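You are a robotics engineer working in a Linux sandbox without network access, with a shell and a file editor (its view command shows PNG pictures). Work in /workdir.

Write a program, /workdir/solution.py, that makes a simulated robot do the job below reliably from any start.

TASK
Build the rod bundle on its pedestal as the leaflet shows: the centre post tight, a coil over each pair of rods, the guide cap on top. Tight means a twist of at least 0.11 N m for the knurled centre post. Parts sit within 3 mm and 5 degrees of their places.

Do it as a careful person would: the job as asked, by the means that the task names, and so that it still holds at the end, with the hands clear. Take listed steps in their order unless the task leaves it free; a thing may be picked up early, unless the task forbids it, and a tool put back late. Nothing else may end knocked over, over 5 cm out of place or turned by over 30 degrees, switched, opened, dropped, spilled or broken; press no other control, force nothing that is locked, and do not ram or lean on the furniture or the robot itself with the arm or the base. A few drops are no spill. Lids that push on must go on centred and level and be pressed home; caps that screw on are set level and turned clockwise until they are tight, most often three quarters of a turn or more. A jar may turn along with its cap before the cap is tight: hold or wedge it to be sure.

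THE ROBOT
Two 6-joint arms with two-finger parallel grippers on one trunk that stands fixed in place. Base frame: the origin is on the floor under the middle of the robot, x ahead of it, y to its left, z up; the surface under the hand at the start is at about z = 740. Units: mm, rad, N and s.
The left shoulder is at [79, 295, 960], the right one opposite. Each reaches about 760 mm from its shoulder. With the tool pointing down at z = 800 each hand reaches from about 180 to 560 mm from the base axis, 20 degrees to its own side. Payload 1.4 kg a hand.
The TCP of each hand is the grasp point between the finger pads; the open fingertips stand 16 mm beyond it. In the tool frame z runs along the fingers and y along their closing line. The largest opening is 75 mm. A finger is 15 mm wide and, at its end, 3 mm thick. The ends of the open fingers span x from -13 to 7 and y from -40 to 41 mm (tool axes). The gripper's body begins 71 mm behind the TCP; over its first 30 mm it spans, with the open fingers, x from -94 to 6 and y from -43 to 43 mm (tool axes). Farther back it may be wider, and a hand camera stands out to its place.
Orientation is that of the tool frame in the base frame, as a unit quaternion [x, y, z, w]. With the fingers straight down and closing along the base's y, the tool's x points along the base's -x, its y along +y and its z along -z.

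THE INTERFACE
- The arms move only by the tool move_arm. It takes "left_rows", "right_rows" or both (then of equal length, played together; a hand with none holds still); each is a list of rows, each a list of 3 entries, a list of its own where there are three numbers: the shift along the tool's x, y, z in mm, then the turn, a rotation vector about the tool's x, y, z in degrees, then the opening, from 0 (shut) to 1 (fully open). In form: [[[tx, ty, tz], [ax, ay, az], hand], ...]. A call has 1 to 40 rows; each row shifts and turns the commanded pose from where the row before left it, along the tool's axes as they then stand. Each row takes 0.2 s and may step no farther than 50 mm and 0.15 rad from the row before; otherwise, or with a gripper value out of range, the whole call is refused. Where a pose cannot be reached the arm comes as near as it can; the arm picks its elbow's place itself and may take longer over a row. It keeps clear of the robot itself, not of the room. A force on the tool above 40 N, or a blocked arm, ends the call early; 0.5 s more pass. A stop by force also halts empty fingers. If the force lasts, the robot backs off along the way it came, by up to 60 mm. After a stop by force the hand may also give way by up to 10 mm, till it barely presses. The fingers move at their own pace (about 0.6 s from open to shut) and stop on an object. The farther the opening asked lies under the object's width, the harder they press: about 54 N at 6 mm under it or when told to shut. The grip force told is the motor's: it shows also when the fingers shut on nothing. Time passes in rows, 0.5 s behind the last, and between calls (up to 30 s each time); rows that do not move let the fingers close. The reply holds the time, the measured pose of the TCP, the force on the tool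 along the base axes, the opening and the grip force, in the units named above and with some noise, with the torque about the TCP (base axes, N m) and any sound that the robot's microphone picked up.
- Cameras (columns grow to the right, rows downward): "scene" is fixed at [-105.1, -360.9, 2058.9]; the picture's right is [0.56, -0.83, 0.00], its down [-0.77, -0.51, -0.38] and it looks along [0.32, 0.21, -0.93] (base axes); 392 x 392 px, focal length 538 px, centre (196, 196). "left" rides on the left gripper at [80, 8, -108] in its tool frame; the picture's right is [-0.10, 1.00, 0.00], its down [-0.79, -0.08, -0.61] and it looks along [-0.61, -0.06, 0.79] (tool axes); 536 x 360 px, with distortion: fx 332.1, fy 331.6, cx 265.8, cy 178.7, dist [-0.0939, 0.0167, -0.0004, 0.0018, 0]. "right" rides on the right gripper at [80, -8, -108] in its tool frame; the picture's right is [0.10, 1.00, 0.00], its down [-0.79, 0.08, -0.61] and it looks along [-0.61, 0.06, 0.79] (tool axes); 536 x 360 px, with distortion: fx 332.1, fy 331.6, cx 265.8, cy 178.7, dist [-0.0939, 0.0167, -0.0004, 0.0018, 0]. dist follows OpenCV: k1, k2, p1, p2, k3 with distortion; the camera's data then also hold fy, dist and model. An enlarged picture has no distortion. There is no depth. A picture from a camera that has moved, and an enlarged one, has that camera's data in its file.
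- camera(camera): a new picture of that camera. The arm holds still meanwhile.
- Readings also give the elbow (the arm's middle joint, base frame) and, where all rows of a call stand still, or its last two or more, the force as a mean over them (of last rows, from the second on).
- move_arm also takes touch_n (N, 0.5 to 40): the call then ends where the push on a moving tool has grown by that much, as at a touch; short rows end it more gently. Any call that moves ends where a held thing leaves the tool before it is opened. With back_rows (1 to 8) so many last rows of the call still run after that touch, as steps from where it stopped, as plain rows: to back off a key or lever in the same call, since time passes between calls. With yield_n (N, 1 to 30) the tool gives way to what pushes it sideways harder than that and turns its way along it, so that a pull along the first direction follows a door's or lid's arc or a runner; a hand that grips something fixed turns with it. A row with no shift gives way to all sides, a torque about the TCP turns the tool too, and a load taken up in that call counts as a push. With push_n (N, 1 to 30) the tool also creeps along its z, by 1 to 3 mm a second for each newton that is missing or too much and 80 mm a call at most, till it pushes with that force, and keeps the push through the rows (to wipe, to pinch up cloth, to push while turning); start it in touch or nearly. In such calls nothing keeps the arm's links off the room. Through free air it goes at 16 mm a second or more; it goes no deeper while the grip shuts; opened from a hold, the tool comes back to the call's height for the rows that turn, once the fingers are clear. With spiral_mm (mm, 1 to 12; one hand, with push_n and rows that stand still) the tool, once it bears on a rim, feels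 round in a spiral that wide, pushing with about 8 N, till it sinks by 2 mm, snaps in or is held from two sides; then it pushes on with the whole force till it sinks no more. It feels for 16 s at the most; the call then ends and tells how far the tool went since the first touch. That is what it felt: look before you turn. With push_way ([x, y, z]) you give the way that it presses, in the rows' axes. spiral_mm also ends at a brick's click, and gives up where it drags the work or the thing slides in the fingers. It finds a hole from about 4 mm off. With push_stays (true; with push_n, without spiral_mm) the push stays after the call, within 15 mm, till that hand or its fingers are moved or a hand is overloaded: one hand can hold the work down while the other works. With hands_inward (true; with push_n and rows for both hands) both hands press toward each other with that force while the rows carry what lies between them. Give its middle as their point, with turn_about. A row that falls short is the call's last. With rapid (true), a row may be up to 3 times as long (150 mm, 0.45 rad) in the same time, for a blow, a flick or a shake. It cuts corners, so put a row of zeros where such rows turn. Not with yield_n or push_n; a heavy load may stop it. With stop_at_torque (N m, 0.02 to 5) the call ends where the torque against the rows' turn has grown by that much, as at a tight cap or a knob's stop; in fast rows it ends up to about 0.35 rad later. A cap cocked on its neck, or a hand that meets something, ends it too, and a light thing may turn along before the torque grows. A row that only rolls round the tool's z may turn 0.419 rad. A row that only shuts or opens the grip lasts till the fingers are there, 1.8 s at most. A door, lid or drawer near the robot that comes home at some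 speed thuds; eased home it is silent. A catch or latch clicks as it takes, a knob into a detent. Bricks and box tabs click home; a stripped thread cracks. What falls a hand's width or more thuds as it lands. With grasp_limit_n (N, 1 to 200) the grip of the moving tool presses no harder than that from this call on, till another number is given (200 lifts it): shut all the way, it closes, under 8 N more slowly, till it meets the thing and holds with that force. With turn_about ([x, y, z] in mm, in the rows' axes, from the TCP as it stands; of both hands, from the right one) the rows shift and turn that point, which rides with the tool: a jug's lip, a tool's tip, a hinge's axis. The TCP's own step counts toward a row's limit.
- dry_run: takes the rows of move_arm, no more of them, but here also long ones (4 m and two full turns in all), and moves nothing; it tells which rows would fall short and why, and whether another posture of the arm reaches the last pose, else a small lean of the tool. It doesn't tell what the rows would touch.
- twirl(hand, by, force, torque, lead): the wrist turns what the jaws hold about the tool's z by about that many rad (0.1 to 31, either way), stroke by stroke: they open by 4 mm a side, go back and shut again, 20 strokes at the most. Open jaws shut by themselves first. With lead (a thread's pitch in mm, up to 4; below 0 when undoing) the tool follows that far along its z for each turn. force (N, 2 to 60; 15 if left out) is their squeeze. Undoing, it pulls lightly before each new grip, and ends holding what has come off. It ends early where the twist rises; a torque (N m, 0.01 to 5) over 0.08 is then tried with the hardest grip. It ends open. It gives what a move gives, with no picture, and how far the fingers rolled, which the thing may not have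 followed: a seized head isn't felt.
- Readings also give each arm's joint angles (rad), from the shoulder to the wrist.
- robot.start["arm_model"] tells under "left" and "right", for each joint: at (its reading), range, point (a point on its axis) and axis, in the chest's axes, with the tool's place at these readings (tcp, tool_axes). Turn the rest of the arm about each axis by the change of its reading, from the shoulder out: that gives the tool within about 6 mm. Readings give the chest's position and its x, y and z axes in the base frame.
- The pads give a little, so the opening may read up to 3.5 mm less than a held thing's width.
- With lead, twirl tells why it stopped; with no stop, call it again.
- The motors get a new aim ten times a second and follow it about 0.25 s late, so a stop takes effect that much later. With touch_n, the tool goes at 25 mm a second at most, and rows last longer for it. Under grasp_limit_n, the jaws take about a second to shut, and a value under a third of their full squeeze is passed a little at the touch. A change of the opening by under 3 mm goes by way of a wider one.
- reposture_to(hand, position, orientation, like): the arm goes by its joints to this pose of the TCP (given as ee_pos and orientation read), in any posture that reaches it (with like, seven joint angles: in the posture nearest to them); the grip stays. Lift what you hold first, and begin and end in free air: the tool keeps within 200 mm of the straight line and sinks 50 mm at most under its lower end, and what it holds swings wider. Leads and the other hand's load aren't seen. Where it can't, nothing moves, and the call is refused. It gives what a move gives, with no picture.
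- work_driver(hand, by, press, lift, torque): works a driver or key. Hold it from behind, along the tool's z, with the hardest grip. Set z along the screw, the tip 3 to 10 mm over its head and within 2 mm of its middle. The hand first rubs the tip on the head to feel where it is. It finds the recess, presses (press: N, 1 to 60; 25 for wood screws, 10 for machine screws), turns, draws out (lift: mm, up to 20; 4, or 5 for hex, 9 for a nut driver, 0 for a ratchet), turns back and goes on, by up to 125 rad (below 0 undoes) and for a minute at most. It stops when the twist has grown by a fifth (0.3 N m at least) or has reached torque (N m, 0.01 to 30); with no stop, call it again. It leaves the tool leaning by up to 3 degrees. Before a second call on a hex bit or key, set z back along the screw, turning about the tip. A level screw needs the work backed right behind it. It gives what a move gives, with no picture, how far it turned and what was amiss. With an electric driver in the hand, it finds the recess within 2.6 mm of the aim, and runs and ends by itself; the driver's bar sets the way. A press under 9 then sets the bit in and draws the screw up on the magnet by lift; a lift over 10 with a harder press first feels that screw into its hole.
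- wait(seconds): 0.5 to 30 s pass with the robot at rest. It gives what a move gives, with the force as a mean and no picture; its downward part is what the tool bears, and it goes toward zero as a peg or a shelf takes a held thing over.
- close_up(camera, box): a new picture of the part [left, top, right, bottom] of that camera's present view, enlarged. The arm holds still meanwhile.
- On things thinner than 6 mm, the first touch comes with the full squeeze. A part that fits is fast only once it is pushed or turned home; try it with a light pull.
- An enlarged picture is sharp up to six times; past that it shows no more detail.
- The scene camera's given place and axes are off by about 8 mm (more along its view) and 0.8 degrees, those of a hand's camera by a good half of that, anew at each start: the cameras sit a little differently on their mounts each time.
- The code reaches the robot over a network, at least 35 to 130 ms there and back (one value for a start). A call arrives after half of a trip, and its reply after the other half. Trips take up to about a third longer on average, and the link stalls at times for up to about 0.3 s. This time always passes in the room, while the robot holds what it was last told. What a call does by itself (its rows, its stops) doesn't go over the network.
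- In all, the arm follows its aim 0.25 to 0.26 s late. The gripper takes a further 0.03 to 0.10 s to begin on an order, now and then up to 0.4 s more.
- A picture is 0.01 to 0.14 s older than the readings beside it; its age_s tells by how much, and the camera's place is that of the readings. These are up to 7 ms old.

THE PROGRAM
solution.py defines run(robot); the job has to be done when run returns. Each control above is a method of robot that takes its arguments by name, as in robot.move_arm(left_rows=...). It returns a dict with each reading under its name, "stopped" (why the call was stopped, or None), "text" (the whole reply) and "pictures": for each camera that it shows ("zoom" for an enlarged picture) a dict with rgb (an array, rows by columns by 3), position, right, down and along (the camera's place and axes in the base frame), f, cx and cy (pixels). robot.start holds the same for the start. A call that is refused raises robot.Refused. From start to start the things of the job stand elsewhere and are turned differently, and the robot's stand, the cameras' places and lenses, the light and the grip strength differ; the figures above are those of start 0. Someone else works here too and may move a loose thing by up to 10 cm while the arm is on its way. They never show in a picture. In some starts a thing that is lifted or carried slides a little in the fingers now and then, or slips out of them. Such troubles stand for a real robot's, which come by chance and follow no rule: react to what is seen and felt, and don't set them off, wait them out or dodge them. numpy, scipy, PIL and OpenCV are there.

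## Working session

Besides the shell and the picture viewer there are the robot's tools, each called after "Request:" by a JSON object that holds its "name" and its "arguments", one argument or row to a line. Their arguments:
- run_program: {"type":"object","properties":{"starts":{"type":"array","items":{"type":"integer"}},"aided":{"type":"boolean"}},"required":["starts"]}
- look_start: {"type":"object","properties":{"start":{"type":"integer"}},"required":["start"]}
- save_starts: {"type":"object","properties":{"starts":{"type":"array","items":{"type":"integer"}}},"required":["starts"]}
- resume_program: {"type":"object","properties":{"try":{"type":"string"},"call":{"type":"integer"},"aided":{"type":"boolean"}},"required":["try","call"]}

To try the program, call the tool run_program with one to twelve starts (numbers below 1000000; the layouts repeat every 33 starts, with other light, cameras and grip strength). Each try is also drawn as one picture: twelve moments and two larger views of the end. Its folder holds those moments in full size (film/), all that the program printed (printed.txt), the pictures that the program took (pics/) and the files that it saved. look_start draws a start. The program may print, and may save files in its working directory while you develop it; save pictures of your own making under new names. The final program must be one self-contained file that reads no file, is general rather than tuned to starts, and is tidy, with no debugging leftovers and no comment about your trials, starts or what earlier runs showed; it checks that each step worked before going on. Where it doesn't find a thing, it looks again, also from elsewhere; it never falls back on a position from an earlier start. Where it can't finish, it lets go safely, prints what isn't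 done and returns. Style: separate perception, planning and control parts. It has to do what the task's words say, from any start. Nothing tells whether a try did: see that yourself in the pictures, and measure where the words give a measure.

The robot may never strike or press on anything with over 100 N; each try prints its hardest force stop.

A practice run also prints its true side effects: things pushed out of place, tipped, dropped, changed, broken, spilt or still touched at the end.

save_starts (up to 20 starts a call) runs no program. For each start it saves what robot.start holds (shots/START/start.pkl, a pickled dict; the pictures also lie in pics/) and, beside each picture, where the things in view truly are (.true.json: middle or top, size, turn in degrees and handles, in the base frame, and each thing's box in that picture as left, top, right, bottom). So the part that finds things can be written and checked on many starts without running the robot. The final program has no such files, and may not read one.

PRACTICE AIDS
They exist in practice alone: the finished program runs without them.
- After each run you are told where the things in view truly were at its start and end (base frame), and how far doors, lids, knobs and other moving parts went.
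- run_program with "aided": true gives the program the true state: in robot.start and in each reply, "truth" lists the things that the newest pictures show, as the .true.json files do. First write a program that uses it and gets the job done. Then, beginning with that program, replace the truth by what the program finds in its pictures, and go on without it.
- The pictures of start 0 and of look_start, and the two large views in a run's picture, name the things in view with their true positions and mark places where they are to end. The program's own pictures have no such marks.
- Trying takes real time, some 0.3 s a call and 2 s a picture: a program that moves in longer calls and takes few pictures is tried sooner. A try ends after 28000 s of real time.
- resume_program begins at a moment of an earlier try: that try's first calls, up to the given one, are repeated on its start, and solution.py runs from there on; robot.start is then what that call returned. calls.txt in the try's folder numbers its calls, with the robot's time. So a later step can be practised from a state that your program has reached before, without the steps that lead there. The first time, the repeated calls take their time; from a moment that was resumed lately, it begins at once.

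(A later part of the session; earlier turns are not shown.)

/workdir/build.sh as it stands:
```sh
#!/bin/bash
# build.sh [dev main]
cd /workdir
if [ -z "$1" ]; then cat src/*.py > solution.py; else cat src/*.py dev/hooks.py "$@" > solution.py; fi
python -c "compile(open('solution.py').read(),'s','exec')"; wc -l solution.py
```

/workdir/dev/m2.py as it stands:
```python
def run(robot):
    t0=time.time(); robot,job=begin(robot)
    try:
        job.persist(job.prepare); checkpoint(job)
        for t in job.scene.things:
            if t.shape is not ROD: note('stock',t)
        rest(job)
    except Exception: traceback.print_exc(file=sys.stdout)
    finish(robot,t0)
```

View /workdir/v/a.png

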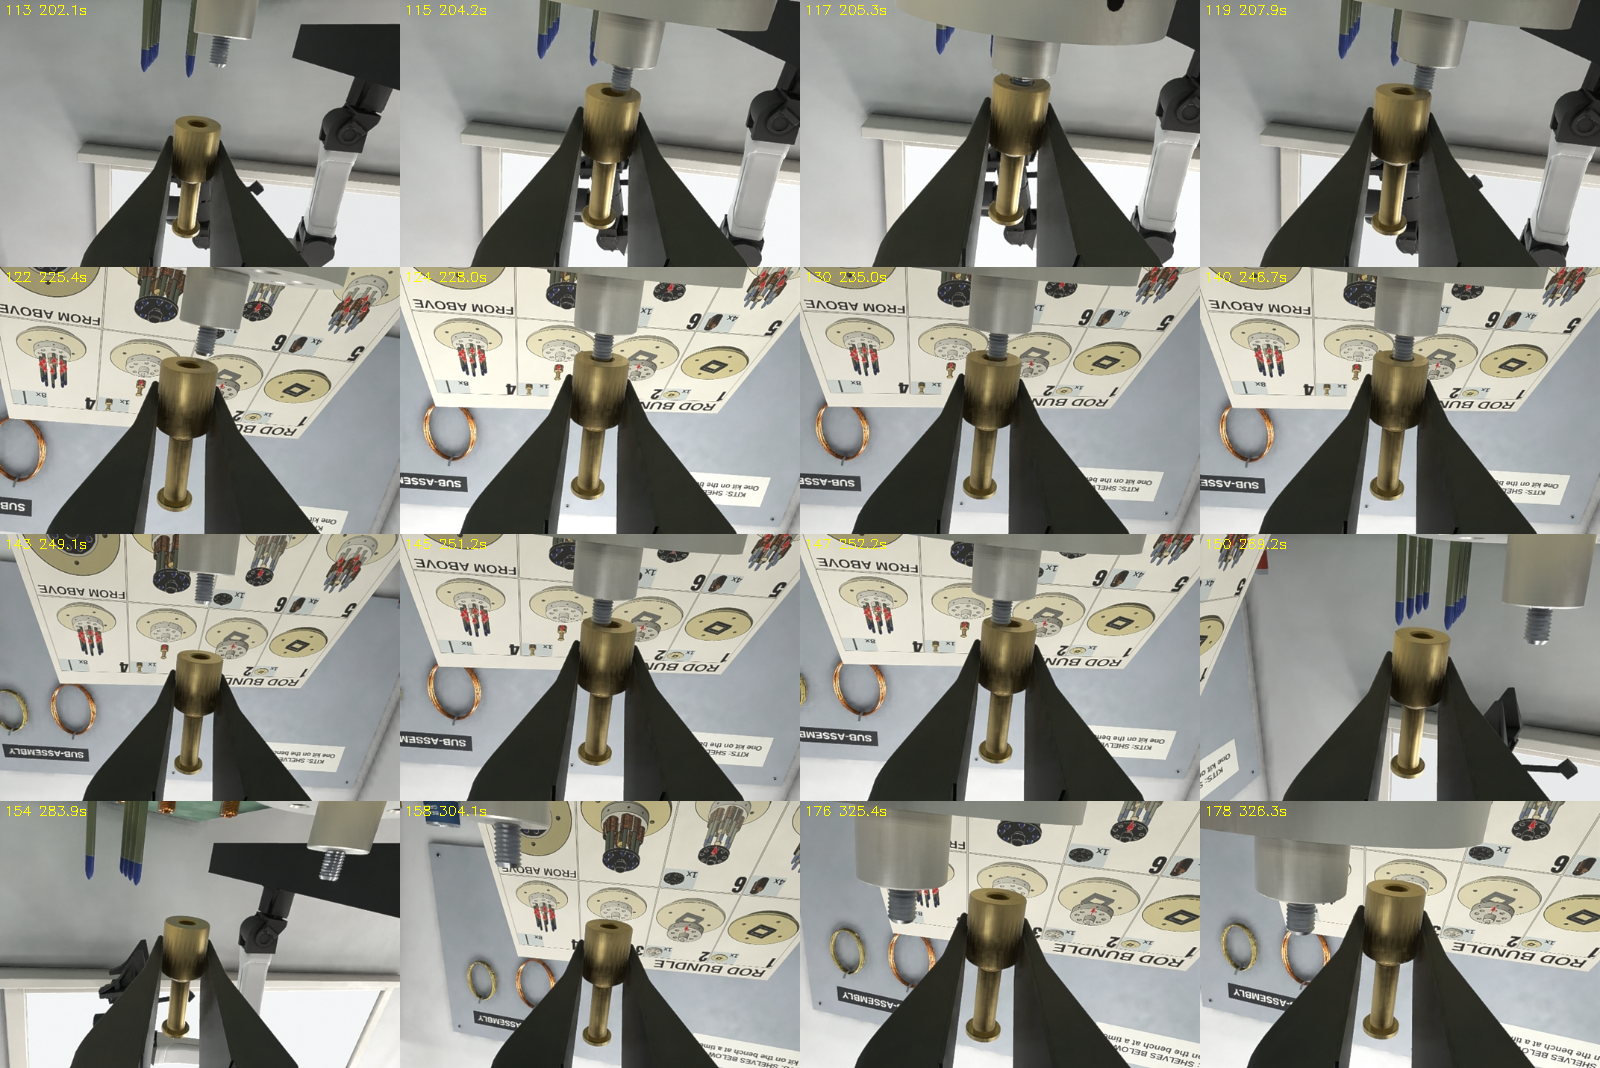

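```bash
cd /workdir && ./build.sh dev/m2.py; sed -n 88,150p src/b_shapes.py; sed -n 225,262p src/b_shapes.py; grep -n "class Post" -A42 src/b_shapes.py; grep -n "class Rod" -A24 src/b_shapes.py
```

```text
3051 solution.py
PAD = np.array([1.0, 0.0, 8.0])   # the middle of the finger pads in the tool's frame
TIP = np.array([1.6, 0.0, 14.0])  # the same for the ends of the fingers


@dataclass(frozen=True)
class Grip:
    """A way to hold a thing: the pads at a height on its axis, the hand at any of these angles to it."""

    height: float
    width: float
    cost: float = 0.0
    spins: range = range(0, 360, 15)
    pitches: range = range(-30, 91, 10)
    depth: float = 8.0  # how far the fingertips reach past the axis
    lying: float = 0.0  # degrees by which all this is turned about the thing's x

    def frames(self):
        """Poses of the tool in the thing's frame."""
        spin, pitch = grid(self.spins, self.pitches)
        return (turn("x", self.lying * DEG) @ rise(self.height) @ hand_down(spin * DEG, pitch * DEG)
                @ shift((-PAD[0], 0, self.depth - 16)))


class Shape:
    """A kind of thing in its own frame.  By default it is a stack of cones along z."""

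    name = colour = ""
    count = 1
    cones = rims = ()
    postures = resting((0,))      # how it is mostly found
    upsets = np.zeros((0, 4, 4))  # how else it may come to rest on the table
    any_postures = all_ways()
    spins = (0,)                  # turns about z that the outline doesn't tell apart
    blur = 0.05                   # how far its edges may lie from the model's
    weight = 0.0                  # in N
    peck = (4.0, 3.0)             # how deep and how hard it is tried against its seat, in mm and N
    grips = ()
    alike = resting((0,))         # turns that leave it the same
    foot = np.zeros(3)            # the middle of its underside
    play = (0.3, 0.3)             # how far it may be off its seat, in mm and degrees along each axis
    limits = None                 # for a loose fit, the shift and the turn past which it is pushed into place

    def __init__(self):
        self.all_postures = np.vstack([self.postures, self.upsets])
        self.pieces = self.convex_pieces()
        self.corners = np.vstack(self.pieces)
        self.middle = (self.corners.min(0) + self.corners.max(0)) / 2
        self.size = 2 * distance(self.corners, self.middle).max()

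    def convex_pieces(self):
        return [np.vstack([circle(r0, UP * z0, 24), circle(r1, UP * z1, 24)]) for r0, z0, r1, z1 in self.cones]

    def standing(self, posture, floor):
        """The pose in this posture that has its middle over the origin and its lowest point at floor."""
        T = posture @ shift(-self.middle)
        return rise(floor - apply(T, self.corners)[:, 2].min()) @ T

    def coloured(self, T):
        """The convex pieces that show the colour, for the thing at pose T."""
        return [apply(T, piece) for piece in self.pieces]

    def spheres(self, T):
        """Small spheres over the surface, for the thing at pose T."""
    """The leaning sheet with the room under it; origin in the middle of its lower edge."""

    name, colour = "leaflet", "white"
    WIDTH, LENGTH, FOOT, SLOPE = 420.0, 308.0, 175.0, unit((0.5, 0, 0.866))

    def sheet(self, across, up):
        return np.outer(across, (0, 1, 0)) + np.outer(up, self.SLOPE)

    def convex_pieces(self):
        sheet = self.sheet(*grid((-self.WIDTH / 2, self.WIDTH / 2), (0, self.LENGTH)))
        return [sheet, box_corners((self.FOOT / 2, 0, 2), np.array([self.FOOT / 2, self.WIDTH / 2, 2]))]

    def distance(self, P):
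        return joined_distance(P @ np.cross(self.SLOPE, (0, 1, 0)), abs(P[..., 1]) - self.WIDTH / 2,
                               P[..., 2] - self.LENGTH * self.SLOPE[2], P[..., 0] - 200)


class Collar(Shape):
    """Origin in the middle of the disc's top.  The square foot counts as round."""

    name, colour = "collar", "white"
    DISC, FOOT, HUB, STUD, HOLE, DEPTH = 24.0, 9.0, 20.0, 32.0, 5.0, 20.0
    cones = ((14, -DISC - FOOT, 14, -DISC), (44, -DISC, 44, 0), (12, 0, 12, HUB), (4, HUB, 4, STUD))
    rims = ((44, 0), (44, -DISC), (12, HUB), (3, STUD))
    postures = np.vstack([resting((0,)), resting((0,), (15,), range(0, 360, 60))])
    upsets = resting((0,), (90, 144), range(0, 360, 20))
    spins = range(-45, 45, 9)
    weight, play = 4.5, ((0.4, 0.4, 0.3), (0.2, 0.2, 2))
    grips, alike, foot = (Grip(13, 24),), QUARTERS, -UP * (DISC + FOOT)

    def coloured(self, T):
        """Only what faces upward looks white; the rest mirrors the table."""
        return [piece[piece[:, 2] > piece[:, 2].mean()] for piece in super().coloured(T)]

    def edges(self, eye):
        return np.vstack([super().edges(eye)] + [ring_edge(self.HOLE, c, 12, eye, BRIGHTER) for c in HOLES])


280:class Post(Shape):
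281-    """Origin in the middle of the underside."""
282-
283-    name, colour = "post", "brass"
284-    LENGTH, THREAD, LEAD = 64.0, 5.0, 1.25
285-    LOOSE = 38.0  # an opening at which the fingers swing freely round it
286-    cones = ((11, 0, 11, 26), (11, 26, 5, 30), (5, 30, 5, 61), (8, 61, 8, LENGTH))
287-    rims = ((11, 0), (11, 26), (8, 61), (8, LENGTH - 0.7))
288-    postures = np.vstack([resting((0,)), resting((0,), (60, 94), range(0, 360, 15))])
289-    weight, play = 1.0, ((0.4, 0.4, 1.5), 0.5)
290-    grips = (Grip(17, 22), Grip(14, 22, 1, depth=5), Grip(21, 22, 1.5, depth=5), Grip(62, 16, 9),
291-             Grip(11, 22, 2, pitches=range(100, 211, 10)))
292-    alike = resting(range(0, 360, 15))
293-
294-
295-class Rod(Shape):
296-    """Origin in the middle of the lower end; the blue nose is at the top."""
297-
298-    name, colour, count = "rod", "blue", 8
299-    RADIUS, LENGTH, NOSE, TAPER, TIP = 3.7, 120.0, 100.0, 113.0, 1.5
300-    BLUE = 109.0  # the middle of the nose
301-    cones = ((RADIUS, 0, RADIUS, TAPER), (RADIUS, TAPER, TIP, LENGTH))
302-    blur = 0.15
303-    weight, play = 0.5, (0.4, (1.2, 1.2, 0.1))
304-    # The lower it is held, the more the hand leans, or the rod's upper part would stand before the fingers.
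305-    grips = tuple(Grip(height, 7.4, (100 - height) / 60, pitches=range(least, 91, 10))
306-                  for height, least in ((100, -10), (88, 0), (76, 10), (64, 20), (52, 30)))
307-    # A rod on the table is taken with the very corners of the fingertips.
308-    grips += tuple(Grip(height, 7.4, 2, (0 if pitch > 0 else 180,), (pitch,),
309-                        (1.3 - (4.7 if pitch % 180 < 90 else 6) * abs(np.cos(pitch * DEG))) / abs(np.sin(pitch * DEG)))
310-                   for height in (15, 40, 64, 82, 100)
311-                   for pitch in (-116, -103, -90, -80, -70, -60, -50, 64, 72, 80, 90, 103, 116, 130))
312-    alike = resting(range(0, 360, 15))
313-
314-    def edges(self, eye):
315-        count = 4 + int(60 * min(angle_between(-eye, UP * self.NOSE - eye), 0.5))
316-        return np.vstack([flank_edges((self.RADIUS, 0, self.RADIUS, self.NOSE), eye, count),
317-                          flank_edges((self.RADIUS, self.NOSE, self.RADIUS, self.TAPER), eye, 5, LESS_BLUE),
318-                          flank_edges((self.RADIUS, self.TAPER, self.TIP, self.LENGTH), eye, 4, LESS_BLUE),
319-                          ring_edge(self.TIP, UP * self.LENGTH, 12, eye, LESS_BLUE, UP),
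320-                          ring_edge(self.RADIUS, UP * self.NOSE, 20, eye, LESS_BLUE, -UP),
321-                          ring_edge(self.RADIUS, (0, 0, 0), 24, eye)])
322-
295:class Rod(Shape):
296-    """Origin in the middle of the lower end; the blue nose is at the top."""
297-
298-    name, colour, count = "rod", "blue", 8
299-    RADIUS, LENGTH, NOSE, TAPER, TIP = 3.7, 120.0, 100.0, 113.0, 1.5
300-    BLUE = 109.0  # the middle of the nose
301-    cones = ((RADIUS, 0, RADIUS, TAPER), (RADIUS, TAPER, TIP, LENGTH))
302-    blur = 0.15
303-    weight, play = 0.5, (0.4, (1.2, 1.2, 0.1))
304-    # The lower it is held, the more the hand leans, or the rod's upper part would stand before the fingers.
305-    grips = tuple(Grip(height, 7.4, (100 - height) / 60, pitches=range(least, 91, 10))
306-                  for height, least in ((100, -10), (88, 0), (76, 10), (64, 20), (52, 30)))
307-    # A rod on the table is taken with the very corners of the fingertips.
308-    grips += tuple(Grip(height, 7.4, 2, (0 if pitch > 0 else 180,), (pitch,),
309-                        (1.3 - (4.7 if pitch % 180 < 90 else 6) * abs(np.cos(pitch * DEG))) / abs(np.sin(pitch * DEG)))
310-                   for height in (15, 40, 64, 82, 100)
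311-                   for pitch in (-116, -103, -90, -80, -70, -60, -50, 64, 72, 80, 90, 103, 116, 130))
312-    alike = resting(range(0, 360, 15))
313-
314-    def edges(self, eye):
315-        count = 4 + int(60 * min(angle_between(-eye, UP * self.NOSE - eye), 0.5))
316-        return np.vstack([flank_edges((self.RADIUS, 0, self.RADIUS, self.NOSE), eye, count),
317-                          flank_edges((self.RADIUS, self.NOSE, self.RADIUS, self.TAPER), eye, 5, LESS_BLUE),
318-                          flank_edges((self.RADIUS, self.TAPER, self.TIP, self.LENGTH), eye, 4, LESS_BLUE),
319-                          ring_edge(self.TIP, UP * self.LENGTH, 12, eye, LESS_BLUE, UP),
```

Request:
{"name": "run_program", "arguments": {
  "starts": [165,177],
  "aided": true
}}

```text
start 165: the program ran to its end; ended at 834 s after 477 calls; force stops 0; side effects: none; picture: runs/052_start165/film.png
truly, at the start (base frame, mm): rod collar middle [233.0, -294.0, 772.0], turned -3.0 degrees; blue-tipped rod middle [386.0, 212.0, 810.0], turned -90.0 degrees; blue-tipped rod middle [386.0, 174.0, 810.0], turned -90.0 degrees; blue-tipped rod middle [386.0, 136.0, 810.0], turned -90.0 degrees; blue-tipped rod middle [386.0, 98.0, 810.0], turned -90.0 degrees; blue-tipped rod middle [430.0, 212.0, 810.0], turned -90.0 degrees; blue-tipped rod middle [430.0, 174.0, 810.0], turned -90.0 degrees; blue-tipped rod middle [430.0, 136.0, 810.0], turned -90.0 degrees; blue-tipped rod middle [430.0, 98.0, 810.0], turned -90.0 degrees; tied copper coil middle [251.0, 206.0, 757.0], turned -172.0 degrees; tied copper coil middle [271.0, -23.0, 757.0], turned 6.0 degrees; tied copper coil middle [391.0, 296.0, 757.0], turned -88.0 degrees; tied copper coil middle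 [331.0, 234.0, 765.0], turned 180.0 degrees; guide cap middle [424.0, -371.0, 765.0], turned 78.0 degrees; knurled centre post middle [421.0, -153.0, 765.0], turned -65.0 degrees; setting pedestal middle [380.0, -60.0, 761.0], turned -90.0 degrees
truly, at the end (base frame, mm): rod collar middle [380.0, -60.0, 805.0], turned -91.0 degrees; blue-tipped rod middle [390.0, -32.0, 846.0], turned -138.0 degrees; blue-tipped rod middle [352.0, -69.0, 846.0], turned -57.0 degrees; blue-tipped rod middle [370.0, -88.0, 846.0], turned -153.0 degrees; blue-tipped rod middle [389.0, -89.0, 846.0], turned -151.0 degrees; blue-tipped rod middle [371.0, -31.0, 846.0], turned -78.0 degrees; blue-tipped rod middle [352.0, -50.0, 846.0], turned -93.0 degrees; blue-tipped rod middle [409.0, -51.0, 846.0], turned -92.0 degrees; blue-tipped rod middle [408.0, -70.0, 846.0], turned -55.0 degrees; tied copper coil middle [407.0, -59.0, 823.0], turned -179.0 degrees; tied copper coil middle [379.0, -87.0, 823.0], turned -90.0 degrees; tied copper coil middle [379.0, -32.0, 823.0], turned -92.0 degrees; tied copper coil middle [353.0, -60.0, 823.0], turned 178.0 degrees; guide cap middle [381.0, -60.0, 907.0], turned 89.0 degrees; knurled centre post middle [380.0, -60.0, 858.0], turned -79.0 degrees; collar board middle [406.0, -294.0, 749.0], turned -90.0 degrees
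ROLL 0
BUILT
real 1096 sim 834.5 calls 477 {'move_arm': 838, 'close_up': 114}

start 177: the program ran to its end; ended at 1527 s after 916 calls; force stops 0; side effects: none; picture: runs/052_start177/film.png
truly, at the start (base frame, mm): rod collar middle [321.0, -191.0, 775.0], turned 68.0 degrees; blue-tipped rod middle [436.0, 262.0, 810.0], turned -90.0 degrees; blue-tipped rod middle [436.0, 224.0, 810.0], turned -90.0 degrees; blue-tipped rod middle [436.0, 186.0, 810.0], turned -90.0 degrees; blue-tipped rod middle [436.0, 148.0, 810.0], turned -90.0 degrees; blue-tipped rod middle [480.0, 262.0, 810.0], turned -90.0 degrees; blue-tipped rod middle [480.0, 224.0, 810.0], turned -90.0 degrees; blue-tipped rod middle [480.0, 186.0, 810.0], turned -90.0 degrees; blue-tipped rod middle [480.0, 148.0, 810.0], turned -90.0 degrees; tied copper coil middle [529.0, 235.0, 762.0], turned 76.0 degrees; tied copper coil middle [274.0, 217.0, 757.0], turned 155.0 degrees; tied copper coil middle [347.0, 367.0, 757.0], turned -97.0 degrees; tied copper coil middle [254.0, -62.0, 757.0], turned 57.0 degrees; guide cap middle [499.0, -339.0, 763.0], turned 47.0 degrees; knurled centre post middle [528.0, -125.0, 772.0], turned 124.0 degrees; rod board middle [430.0, 205.0, 753.0], turned -90.0 degrees
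truly, at the end (base frame, mm): rod collar middle [430.0, -10.0, 805.0], turned 0.0 degrees; blue-tipped rod middle [401.0, -19.0, 846.0], turned -133.0 degrees; blue-tipped rod middle [439.0, 19.0, 846.0], turned -138.0 degrees; blue-tipped rod middle [458.0, 0.0, 846.0], turned -101.0 degrees; blue-tipped rod middle [458.0, -19.0, 846.0], turned 102.0 degrees; blue-tipped rod middle [401.0, 0.0, 846.0], turned -101.0 degrees; blue-tipped rod middle [420.0, 19.0, 846.0], turned -136.0 degrees; blue-tipped rod middle [420.0, -38.0, 846.0], turned 0.0 degrees; blue-tipped rod middle [439.0, -38.0, 846.0], turned -44.0 degrees; tied copper coil middle [428.0, 19.0, 823.0], turned 90.0 degrees; tied copper coil middle [456.0, -9.0, 823.0], turned -179.0 degrees; tied copper coil middle [431.0, -39.0, 823.0], turned -90.0 degrees; tied copper coil middle [402.0, -9.0, 823.0], turned -180.0 degrees; guide cap middle [430.0, -9.0, 907.0], turned 90.0 degrees; knurled centre post middle [430.0, -10.0, 858.0], turned 108.0 degrees; rod board middle [430.0, 205.0, 753.0], turned -90.0 degrees
Setback: the rod isn't seen where it was
ROLL 1
Setback: the rod isn't in its place
Setback: the rod doesn't go in
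Setback: the rod doesn't go in
Setback: the rod doesn't go in
Setback: the rod isn't in its place
Setback: the rod had to be pushed clear
Setback: the rod had to be pushed clear
Setback: no rod is to be seen
BUILT
real 2250 sim 1526.7 calls 916 {'move_arm': 1704, 'close_up': 270}
```

```bash
cd /workdir; grep -v " tip: \|arrived" runs/052_start165/notes.txt | cut -c1-150 | awk '/checkpoint/{n++} n>=2 && n<3' | head -50
```

```text
checkpoint 76
[79 135s] inspect: post [ 414.1 -158.8  760.1] tilt 62.3 sc 0.96/89
[80 149s] grasp: right cost 16.2 w 22/38 pitch 80 h 17 post [ 414.1 -158.8  760.1] tilt 62.3 sc 0.96/81
[82 153s] above: post [ 408.9 -158.6  763.2] tilt 60.6 sc 0.90/113 [-1.7  4.9  1.1 -0.8 -1.7  0. ]
[89 160s] closed: 20.80 [ 0.5 -0.5  0.   0.   0.1  0.1]
[91 163s] place: post [370.7 -65.3 830.8] 0 12.19
[93 174s] held: post [374.8 -62.5 893.6] tilt 0.6 sc 0.94/99 [ 0.   0.3  0.6 -0.  -0.4  0.2]
[93 174s] see: collar [369.2 -66.  802.6] tilt 0.5 sc 0.73/30 [-1.7 -0.6 -2.7  0.2 -0.   0. ]
[94 176s] peck: [-2.8 -0.1 -1.1] [ 0.8 -0.1  4.1]
[95 176s] held: post [367.8 -65.5 865.5] tilt 0.9 sc 0.92/91 [-0.3  0.   0.2 -0.  -0.2  0.1]
[95 176s] see: collar [371.5 -65.  803.9] tilt 0.7 sc 0.24/16 [ 0.5  0.4 -1.4 -0.3  0.1 -0. ]
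[95 176s] see: collar [368.3 -66.5 801.5] tilt 0.5 sc 0.94/60 [-2.6 -1.1 -3.8  0.1  0.8 -0. ]
[95 176s] miss: [-0.4  1.1 -0. ] -0.55 False False
[96 179s] peck: [-2.1 -0.2 -0.1] [-0.6  0.1  4.2]
[97 179s] held: post [368.  -66.3 865.7] tilt 1.0 sc 0.89/88 [-0.1  0.   0.1 -0.  -0.   0. ]
[97 179s] see: collar [368.9 -67.  804.2] tilt 0.5 sc 0.38/26 [-2.  -1.6 -1.1 -0.2  0.3 -0. ]
[97 179s] see: collar [368.7 -66.8 801.2] tilt 0.5 sc 0.94/59 [-2.2 -1.4 -4.1 -0.   0.7 -0. ]
[97 179s] miss: [-0.5  0.7  0. ] -0.34 False False
[98 181s] peck: [-1.5 -0.9  2.3] [-1.4 -0.3  3. ]
[99 181s] held: post [369.8 -67.4 867.4] tilt 0.6 sc 0.91/93 [-0.1  0.   0.1  0.  -0.  -0. ]
[99 181s] see: collar [371.5 -65.2 804.1] tilt 0.6 sc 0.23/16 [ 0.6  0.3 -1.2 -0.2  0.1 -0. ]
[99 181s] see: collar [368.  -65.9 801.8] tilt 0.4 sc 0.94/59 [-2.9 -0.5 -3.5  0.1  0.8 -0. ]
[99 181s] miss: [ 1.7 -1.4  0. ] 0.40 False False
[100 184s] peck: [-0.4 -1.7  1.2] [ 1.1 -0.7  4.5]
[101 184s] held: post [369.3 -67.2 867.1] tilt 1.0 sc 0.90/92 [-0.   0.   0.   0.  -0.1  0. ]
[101 184s] see: collar [368.6 -65.5 804.8] tilt 0.5 sc 0.36/25 [-2.3 -0.1 -0.4  0.1 -0.   0. ]
[101 184s] see: collar [368.4 -66.6 801.5] tilt 0.5 sc 0.97/60 [-2.5 -1.2 -3.8 -0.   0.8 -0. ]
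[101 184s] miss: [ 1.1 -0.4  0. ] -0.01 False False
[102 186s] peck: [-3.1  0.4  1.4] [-0.4 -0.9  4.6]
[103 186s] held: post [367.5 -65.7 866.6] tilt 0.5 sc 0.93/94 [-0.  -0.   0.1  0.  -0.   0. ]
[103 186s] see: collar [368.5 -66.3 804.3] tilt 0.4 sc 0.34/23 [-2.4 -0.9 -1.  -0.1  0.3 -0. ]
[103 186s] see: collar [368.3 -66.  801.3] tilt 0.5 sc 0.94/58 [-2.6 -0.6 -4.   0.1  0.9 -0. ]
[103 186s] miss: [-1.   0.4  0. ] 0.04 False False
[104 188s] peck: [-2.   0.3  0.4] [ 0.5 -0.8  2.3]
[105 188s] held: post [368.  -65.4 865. ] tilt 1.1 sc 0.90/89 [-0.1  0.   0.  -0.  -0.  -0. ]
[105 188s] see: collar [371.8 -65.3 804.2] tilt 0.5 sc 0.24/16 [ 0.9  0.1 -1.1  0.1  0.   0. ]
[105 188s] see: collar [368.5 -66.9 801.4] tilt 0.5 sc 0.95/62 [-2.4 -1.5 -3.9  0.1  0.9 -0. ]
[105 188s] miss: [-0.3  1.7 -0. ] -0.06 False False
[106 191s] peck: [-0.2 -1.4  1.8] [-0.9 -0.4  5.7]
[107 191s] held: post [370.  -67.9 867.1] tilt 1.3 sc 0.95/97 [-0.1  0.   0.2 -0.  -0.1  0. ]
[107 191s] see: collar [368.5 -65.5 804.5] tilt 0.5 sc 0.34/24 [-2.4 -0.1 -0.8  0.1  0.1 -0. ]
[107 191s] see: collar [368.3 -66.6 801.3] tilt 0.5 sc 0.92/59 [-2.6 -1.2 -4.   0.1  0.9 -0. ]
[107 191s] miss: [ 1.9 -0.9  0. ] -0.02 False False
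[108 193s] peck: [-4.4  0.7  2.1] [-2.8 -0.4  3.8]
[109 193s] held: post [365.5 -65.4 867.4] tilt 1.2 sc 0.93/95 [-0.   0.   0.   0.  -0.1 -0. ]
[109 193s] see: collar [371.1 -65.5 804.9] tilt 0.4 sc 0.23/16 [ 0.1 -0.1 -0.4  0.1  0.1 -0. ]
[109 193s] see: collar [368.  -66.  801.5] tilt 0.6 sc 0.95/60 [-2.9 -0.6 -3.7 -0.2  0.8 -0. ]
[109 193s] miss: [-2.2  0.8  0. ] -0.27 False False
[110 196s] peck: [-3.4 -1.6  1.5] [ 2.3 -0.5  2.9]
[111 196s] held: post [366.5 -67.6 867.2] tilt 1.5 sc 0.94/95 [-0.   0.   0.1 -0.  -0.1  0. ]
```

```bash
cd /workdir && grep -n "Setback\|checkpoint\|ROLL\|grasp:\|place:\|push:\|STOP" runs/052_start177/notes.txt | cut -c1-150
```

```text
32:checkpoint 53
46:[56 94s] grasp: right cost 2.4 w 24/48 pitch 10 h 13 collar [ 320.5 -192.1  774.6] tilt 17.8 sc 0.91/279
50:[65 106s] place: collar [430.1 -10.9 806. ] 0 0.75
58:checkpoint 73
61:[75 121s] grasp: right cost 3.0 w 22/46 pitch 20 h 17 post [ 530.3 -126.7  769.6] tilt 0.0 sc 0.92/65
65:[87 135s] place: post [429.8 -11.4 830.9] 0 1.44
94:   [141] move_arm {'rapid': True, 'stop_at_torque': 0.08} STOP: stopped in row 14 (right hand): the torque grew by the amount asked; the commanded 
103:checkpoint 158
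107:[161 285s] grasp: left cost 6.4 w 7/31 pitch 20 h 76 rod [437.1 147.9 809.5] tilt 0.0 sc 0.00/0
111:[173 308s] place: rod [458.3 -21.2 785.9] 8 4.01
123:checkpoint 182
124:[182 323s] grasp: left cost 6.4 w 7/31 pitch 20 h 88 rod [481.1 147.9 809.5] tilt 0.0 sc 0.00/0
128:[191 343s] place: rod [439.3 -39.4 785.7] 8 4.25
151:checkpoint 206
152:[206 362s] grasp: left cost 9.9 w 7/31 pitch 20 h 76 rod [437.1 185.9 809.6] tilt 0.0 sc 0.00/0
156:[216 381s] place: rod [458.7  -1.7 786. ] 8 8.92
165:[222 392s] place: rod [458.7  -1.7 786. ] 8 8.32
174:[228 398s] place: rod [458.7  -1.7 786. ] 8 8.12
204:[245 414s] place: rod [458.7  -1.7 786. ] 8 8.52
223:checkpoint 259
224:[259 429s] grasp: left cost 8.9 w 7/31 pitch 20 h 76 rod [481.1 185.9 809.5] tilt 0.0 sc 0.00/0
228:[267 444s] place: rod [419.8 -39.  785.6] 0 8.96
243:checkpoint 278
244:[278 459s] grasp: left cost 6.7 w 7/31 pitch -10 h 100 rod [437.1 223.9 809.6] tilt 0.0 sc 0.00/0
248:[288 478s] place: rod [440.6  17.3 786.1] 8 5.45
260:checkpoint 297
261:[297 490s] grasp: left cost 6.6 w 7/31 pitch 20 h 88 rod [437.1 261.9 809.6] tilt 0.0 sc 0.00/0
265:[307 508s] place: rod [401.6 -20.  785.6] 8 4.99
282:checkpoint 318
283:[318 523s] grasp: left cost 7.6 w 7/31 pitch -10 h 100 rod [481.1 261.9 809.6] tilt 0.0 sc 0.00/0
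286:Setback: the rod isn't seen where it was
289:[322 537s] grasp: left cost 7.6 w 7/31 pitch -10 h 100 rod [480.3 223.4 809.2] tilt 0.0 sc 0.00/0
293:[330 552s] place: rod [421.   17.7 786. ] 8 5.98
313:checkpoint 343
314:[343 569s] grasp: left cost 7.0 w 7/31 pitch 10 h 100 rod [480.4 261.4 809.2] tilt 0.0 sc 0.00/0
318:[355 588s] place: rod [402.   -0.4 785.8] 8 5.56
322:[358 595s] place: rod [402.   -0.4 785.8] 0 8.45
339:checkpoint 369
345:ROLL 1
367:Setback: the rod isn't in its place
375:[390 660s] grasp: right cost 16.8 w 7/17 pitch -50 h 107 rod [ 471.7 -109.5  744.3] tilt 87.5 sc 0.93/95
379:[399 674s] place: rod [458.3 -21.2 785.9] 8 10.68
387:[405 688s] place: rod [458.3 -21.2 785.9] 0 10.66
396:[410 693s] place: rod [458.3 -21.2 785.9] 0 10.67
420:[421 706s] place: rod [458.3 -21.2 785.9] 0 11.60
444:Setback: the rod doesn't go in
445:[433 721s] place: rod [458.3 -21.2 785.9] 0 17.89
450:[436 725s] place: rod [458.3 -21.2 785.9] 0 17.98
472:[445 736s] place: rod [458.3 -21.2 785.9] 8 17.35
521:[466 764s] place: rod [458.3 -21.2 785.9] 8 17.88
570:Setback: the rod doesn't go in
571:[488 792s] place: rod [436.  147.6 749.2] 0 10.81
620:[510 832s] place: rod [436.  147.6 749.2] 0 10.60
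670:[531 858s] place: rod [436.  147.6 749.2] 0 10.71
719:[552 884s] place: rod [436.  147.6 749.2] 0 10.67
769:Setback: the rod doesn't go in
770:[574 911s] place: rod [458.3 -21.2 785.9] 0 22.51
819:[596 951s] place: rod [458.3 -21.2 785.9] 0 20.03
869:[617 978s] place: rod [458.3 -21.2 785.9] 0 19.90
902:Setback: the rod isn't in its place
910:[645 1033s] push: right 19.10 [ 0.2 -1.  -0. ] 45.00 [ 0.3 -0.1 -0.9] [-0.5  0.8 -0.3]
916:Setback: the rod had to be pushed clear
923:[662 1072s] push: right -35.91 [ 0.3 -0.9 -0. ] 20.00 [-0.   0.5 -0.9] [ 0.1 -0.9 -0.5]
930:Setback: the rod had to be pushed clear
936:Setback: no rod is to be seen
961:[705 1160s] grasp: left cost 30.4 w 7/17 pitch -50 h 71 rod [536.6 -62.2 742.7] tilt 89.4 sc 0.91/88
965:[714 1173s] place: rod [480.3 261.6 748.3] 0 9.65
974:[722 1190s] grasp: left cost 9.2 w 7/31 pitch 20 h 76 rod [480.2 261.9 808.3] tilt 0.3 sc 0.00/0
978:[731 1206s] place: rod [458.3 -21.2 785.9] 8 7.40
996:[745 1238s] grasp: right cost 9.2 w 20/44 pitch 30 h 7 coil [276.3 217.6 757.9] tilt 0.6 sc 1.00/70
1000:[757 1253s] place: coil [458.5 -11.  823. ] 56 7.35
1015:[768 1275s] push: left 3.87 [-1.  0.  0.] 2.72 [-0.  -0.5 -0.8] [-0.9 -0.3  0.3]
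1029:checkpoint 782
1034:[786 1308s] grasp: left cost 10.3 w 20/44 pitch 30 h 7 coil [345.9 366.4 756.5] tilt 0.3 sc 1.00/76
1038:[794 1319s] place: coil [430.  -39.3 823. ] 56 8.18
1053:checkpoint 805
1055:[806 1350s] grasp: left cost 9.7 w 20/44 pitch 30 h 7 coil [529.6 235.2 761.5] tilt 16.0 sc 0.99/48
1059:[818 1362s] place: coil [430.2  17.4 823. ] 56 7.59
1073:[828 1380s] push: left 1.86 [ 0.9 -0.5 -0. ] 2.32 [ 0.2 -0.5 -0.8] [-1.   0.  -0.3]
1083:[840 1399s] push: left 1.87 [ 0.9 -0.5 -0. ] 3.64 [ 0.2 -0.5 -0.8] [-1.   0.  -0.3]
1093:checkpoint 852
1096:[854 1419s] grasp: left cost 10.6 w 39/63 pitch 40 h 7 coil [253.6 -61.8 758.1] tilt 0.5 sc 0.97/76
1100:[863 1432s] place: coil [401.7 -10.8 823. ] 56 8.95
1114:checkpoint 873
1118:[876 1459s] grasp: right cost 2.9 w 24/48 pitch 20 h 16 cap [ 499.  -341.   761.7] tilt 9.6 sc 0.95/219
1122:[884 1469s] place: cap [430.1 -10.9 898. ] 0 1.67
1142:[897 1488s] push: right 1.77 [ 0.3  1.  -0. ] 1.92 [ 0.2  0.5 -0.8] [ 0.2 -0.9 -0.5]
1152:checkpoint 908
```

```bash
cd /workdir && sed -n '107,223p' runs/052_start177/notes.txt | grep -v " see: \| tip: \|arrived" | cut -c1-135
```

```text
[161 285s] grasp: left cost 6.4 w 7/31 pitch 20 h 76 rod [437.1 147.9 809.5] tilt 0.0 sc 0.00/0
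[163 297s] above: rod [436.1 148.3 809.3] tilt 0.6 sc 0.83/53 [-0.9 -0.1 -0.2 -0.5 -0.1 -0. ]
[171 305s] closed: 6.40 [-1.1  0.  -0.6 -0.  -0.1  0.1]
[173 308s] place: rod [458.3 -21.2 785.9] 8 4.01
[175 316s] held: rod [460.4 -23.5 888.9] tilt 1.4 sc 1.00/57 [ 0.5  0.2  0.4 -0.  -1.3  0.1]
[176 318s] peck: [-1.   0.4 -6.3] [ 6.4 -4.1  1.3]
[177 318s] held: rod [457.7 -22.  859.8] tilt 0.6 sc 0.90/36 [-0.   0.1  0.   0.  -0.1 -0. ]
[177 318s] foot: [-1.3  1.3  0. ] [ 0.3 -0.6 -5.1]
[178 319s] sink: [ 0.1 -0.6 11.5] 8.00 [ 0.3 -0.5 -1.1]
[182 323s] confirm: rod [457.3 -20.8 845.8] tilt 0.9 sc 0.88/61 [-0.4 -0.3 -0.1 -1.1 -0.4 -0. ] 0.22 False 1.00
checkpoint 182
[182 323s] grasp: left cost 6.4 w 7/31 pitch 20 h 88 rod [481.1 147.9 809.5] tilt 0.0 sc 0.00/0
[184 336s] above: rod [480.8 148.3 809.2] tilt 0.2 sc 0.85/56 [-0.1  0.4 -0.3 -0.  -0.2  0. ]
[189 341s] closed: 6.40 [ 0.5 -1.3  1.5  0.2 -0.  -0.3]
[191 343s] place: rod [439.3 -39.4 785.7] 8 4.25
[193 350s] held: rod [443.1 -39.1 894.7] tilt 1.9 sc 0.94/59 [-0.4 -0.  -0.2 -0.3 -0.7  0.7]
[194 353s] peck: [ 1.5 -1.   0.5] [ 2.2 -2.5  6.8]
[195 353s] held: rod [440.4 -40.7 865.2] tilt 0.5 sc 0.86/55 [0.  0.  0.1 0.  0.1 0. ]
[195 353s] foot: [-2.1 -0.5  0. ] [ 1.1 -2.8  0.7]
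[196 354s] more: [ 1.  -2.8  0.9] [ 3.8 -5.9  9.2]
[197 354s] held: rod [440.3 -40.8 865.3] tilt 0.6 sc 0.89/57 [-0.  0.  0. -0. -0.  0.]
[197 354s] miss: [ 1.4 -2.7  0. ] 0.28 False False
[198 356s] peck: [-1.1 -1.  -2.8] [ 1.9 -1.8  1.3]
[199 356s] held: rod [438.5 -39.2 861.6] tilt 0.6 sc 0.90/45 [-0.  -0.  -0.1 -0.  -0.   0.1]
[199 356s] foot: [-1.3  1.3  0. ] [-0.   0.4 -1.8]
[200 357s] more: [-0.1  0.4 -8.3] [ 0.9 -0.2  1.6]
[201 357s] held: rod [438.8 -39.4 855.1] tilt 0.8 sc 0.91/42 [ 0.1  0.   0.1 -0.  -0.2  0. ]
[202 358s] sink: [ 0.2  0.1 11.2] 8.00 [-5.8  5.1 -2.9]
[206 362s] confirm: rod [438.6 -39.2 845.6] tilt 0.7 sc 0.84/62 [ 0.   0.1 -0.  -0.6 -0.4 -0. ] 0.22 False 1.00
checkpoint 206
[206 362s] grasp: left cost 9.9 w 7/31 pitch 20 h 76 rod [437.1 185.9 809.6] tilt 0.0 sc 0.00/0
[208 372s] above: rod [436.4 185.8 809.2] tilt 0.5 sc 0.89/58 [-0.4 -0.5 -0.4 -0.4 -0.2 -0. ]
[214 378s] closed: 6.60 [ 0.  -0.7  1.7  0.4  0.2 -0.2]
[216 381s] place: rod [458.7  -1.7 786. ] 8 8.92
[218 387s] held: rod [461.2  -4.  887.9] tilt 0.1 sc 0.93/52 [-0.3  0.3  0.   0.  -0.6 -0. ]
[219 389s] peck: [-1.8  1.1 -6.7] [ 9.3 -6.6  1.7]
[220 389s] held: rod [458.5  -2.3 859. ] tilt 1.2 sc 0.69/29 [ 0.8  0.1  0.4 -0.  -1.   0.2]
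[220 389s] foot: [0. 2. 0.] [-0.3 -1.4 -6.7]
[221 390s] sink: [-1.3 -0.7 13. ] 8.00 [ 9.1 -6.2  1.6]
[222 392s] place: rod [458.7  -1.7 786. ] 8 8.32
[224 393s] held: rod [459.7  -3.1 893.7] tilt 0.3 sc 0.88/51 [ 0.2  0.  -0.2  0.1  0.1 -0.3]
[225 395s] peck: [-1.3  0.3 -5.6] [ 7.1 -5.5  3.4]
[226 395s] held: rod [458.7  -3.4 860.3] tilt 0.3 sc 0.68/28 [-0.1  0.  -0.  -0.1 -0.1  0.3]
[226 395s] foot: [0.3 2.  0. ] [ 0.1 -0.9 -5.3]
[227 397s] sink: [-1.1 -0.1 13.3] 8.00 [ 5.2 -3.4  2.9]
[228 398s] place: rod [458.7  -1.7 786. ] 8 8.12
[231 400s] held: rod [459.9  -3.9 887. ] tilt 0.4 sc 0.95/54 [-0.1  0.1 -0.2 -0.  -0.2  0.1]
[232 403s] peck: [-0.3  1.2 -1.2] [ 6.  -4.9  5.5]
[233 403s] held: rod [459.9  -1.5 865.1] tilt 0.6 sc 0.84/48 [ 0.3 -0.1  0.1 -0.   0.1 -0.1]
[233 403s] foot: [1.7 2.  0. ] [ 1.6  1.2 -0.4]
[233 403s] miss: [ 1.3 -3.1  0. ] -0.28 True False
[234 405s] peck: [ 0.6  6.7 -0.6] [ 5.6 -3.6  4. ]
[235 405s] held: rod [459.8   3.3 865.1] tilt 0.7 sc 0.95/54 [ 0.1 -0.   0.   0.1  0.  -0.3]
[235 405s] foot: [1.7 5.8 0. ] [ 1.7  5.3 -0.2]
[235 405s] miss: [1.7 5.8 0. ] -0.27 True False
[236 407s] peck: [-1.9 -0.9 -1.2] [ 3.1 -1.5  2.8]
[237 407s] held: rod [457.5  -3.5 864. ] tilt 1.7 sc 0.75/45 [ 0.1  0.   0.2 -0.1  1.2  0.4]
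[237 407s] foot: [-0.3  1.8  0. ] [-0.4  0.2 -1.6]
[238 408s] more: [-1.3  0.9 -4.7] [ 6.7 -4.   4.2]
[239 408s] held: rod [457.4  -3.4 861.1] tilt 1.7 sc 0.91/42 [-0.   0.  -0.  -0.1 -0.1  0.2]
[239 408s] miss: [-0.1 -2.6  0. ] 0.53 False False
[240 411s] peck: [-0.7  1.3 -3.5] [-1.4 -0.3  0.8]
[241 411s] held: rod [457.7  -3.1 861.8] tilt 1.7 sc 0.93/43 [-0.1  0.   0.1 -0.   0.1  0.1]
[241 411s] foot: [0.4 1.9 0. ] [ 0.3  0.7 -3.6]
[242 412s] more: [-0.6  1.4 -6. ] [ 6.9 -5.   3.6]
[243 412s] held: rod [458.1  -3.1 859.5] tilt 1.8 sc 0.98/43 [-0.1  0.   0.1 -0.   0.   0. ]
[244 413s] sink: [-0.3  1.3 14.5] 8.00 [ 7.1 -5.2  2.4]
[245 414s] place: rod [458.7  -1.7 786. ] 8 8.52
[247 415s] held: rod [459.8  -1.7 884.9] tilt 0.5 sc 0.93/54 [-0.4 -0.1 -0.   0.1 -1.1 -0.4]
[248 417s] peck: [-1.5 -0.6 -4.1] [-6.4  5.1 -0.5]
[249 417s] held: rod [458.2  -2.9 861.8] tilt 0.3 sc 0.88/38 [ 0.1 -0.1 -0.   0.1 -0.  -0.3]
[249 417s] foot: [-0.1  2.1  0. ] [-0.4 -0.9 -3.6]
[250 418s] more: [ -1.6  -0.  -10.8] [-3.8  3.4  0.2]
[251 418s] held: rod [458.1  -2.6 855.3] tilt 0.5 sc 0.93/38 [ 0.1 -0.  -0.3  0.1 -0.1 -0.2]
[252 419s] sink: [-1.5 -0.6  7.3] 8.00 [ 6.6 -4.4 -0.4]
[256 422s] confirm: rod [458.4  -2.2 846. ] tilt 0.5 sc 0.81/13 [ 0.  -0.  -0.   0.  -0.1  0. ] 0.22 True 1.00
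[259 429s] confirm: rod [457.3  -1.2 845.8] tilt 1.4 sc 0.89/75 [ 0.   0.3 -0.2 -0.6 -1.2  0. ] 0.22 True 1.00
checkpoint 259
```

```bash
cd /workdir && cat dev/show.py; python dev/show.py runs/052_start177 173-260 held,confirm
```

```text
exec(open('/workdir/dev/lib.py').read())
N=loads(open(sys.argv[1]+'/notes.pkl','rb').read())
if len(sys.argv)>2:
    lo,hi=map(int,sys.argv[2].split('-')); N=[n for n in N if lo<=n[1]<=hi]
if len(sys.argv)>3: N=[n for n in N if n[0] in sys.argv[3].split(',')]
sheet([label(draw(v,th,1.),f'{n} {tag} {th.score if th else 0:.2f}') for tag,n,v,th,*_ in N[:12]],3)
```

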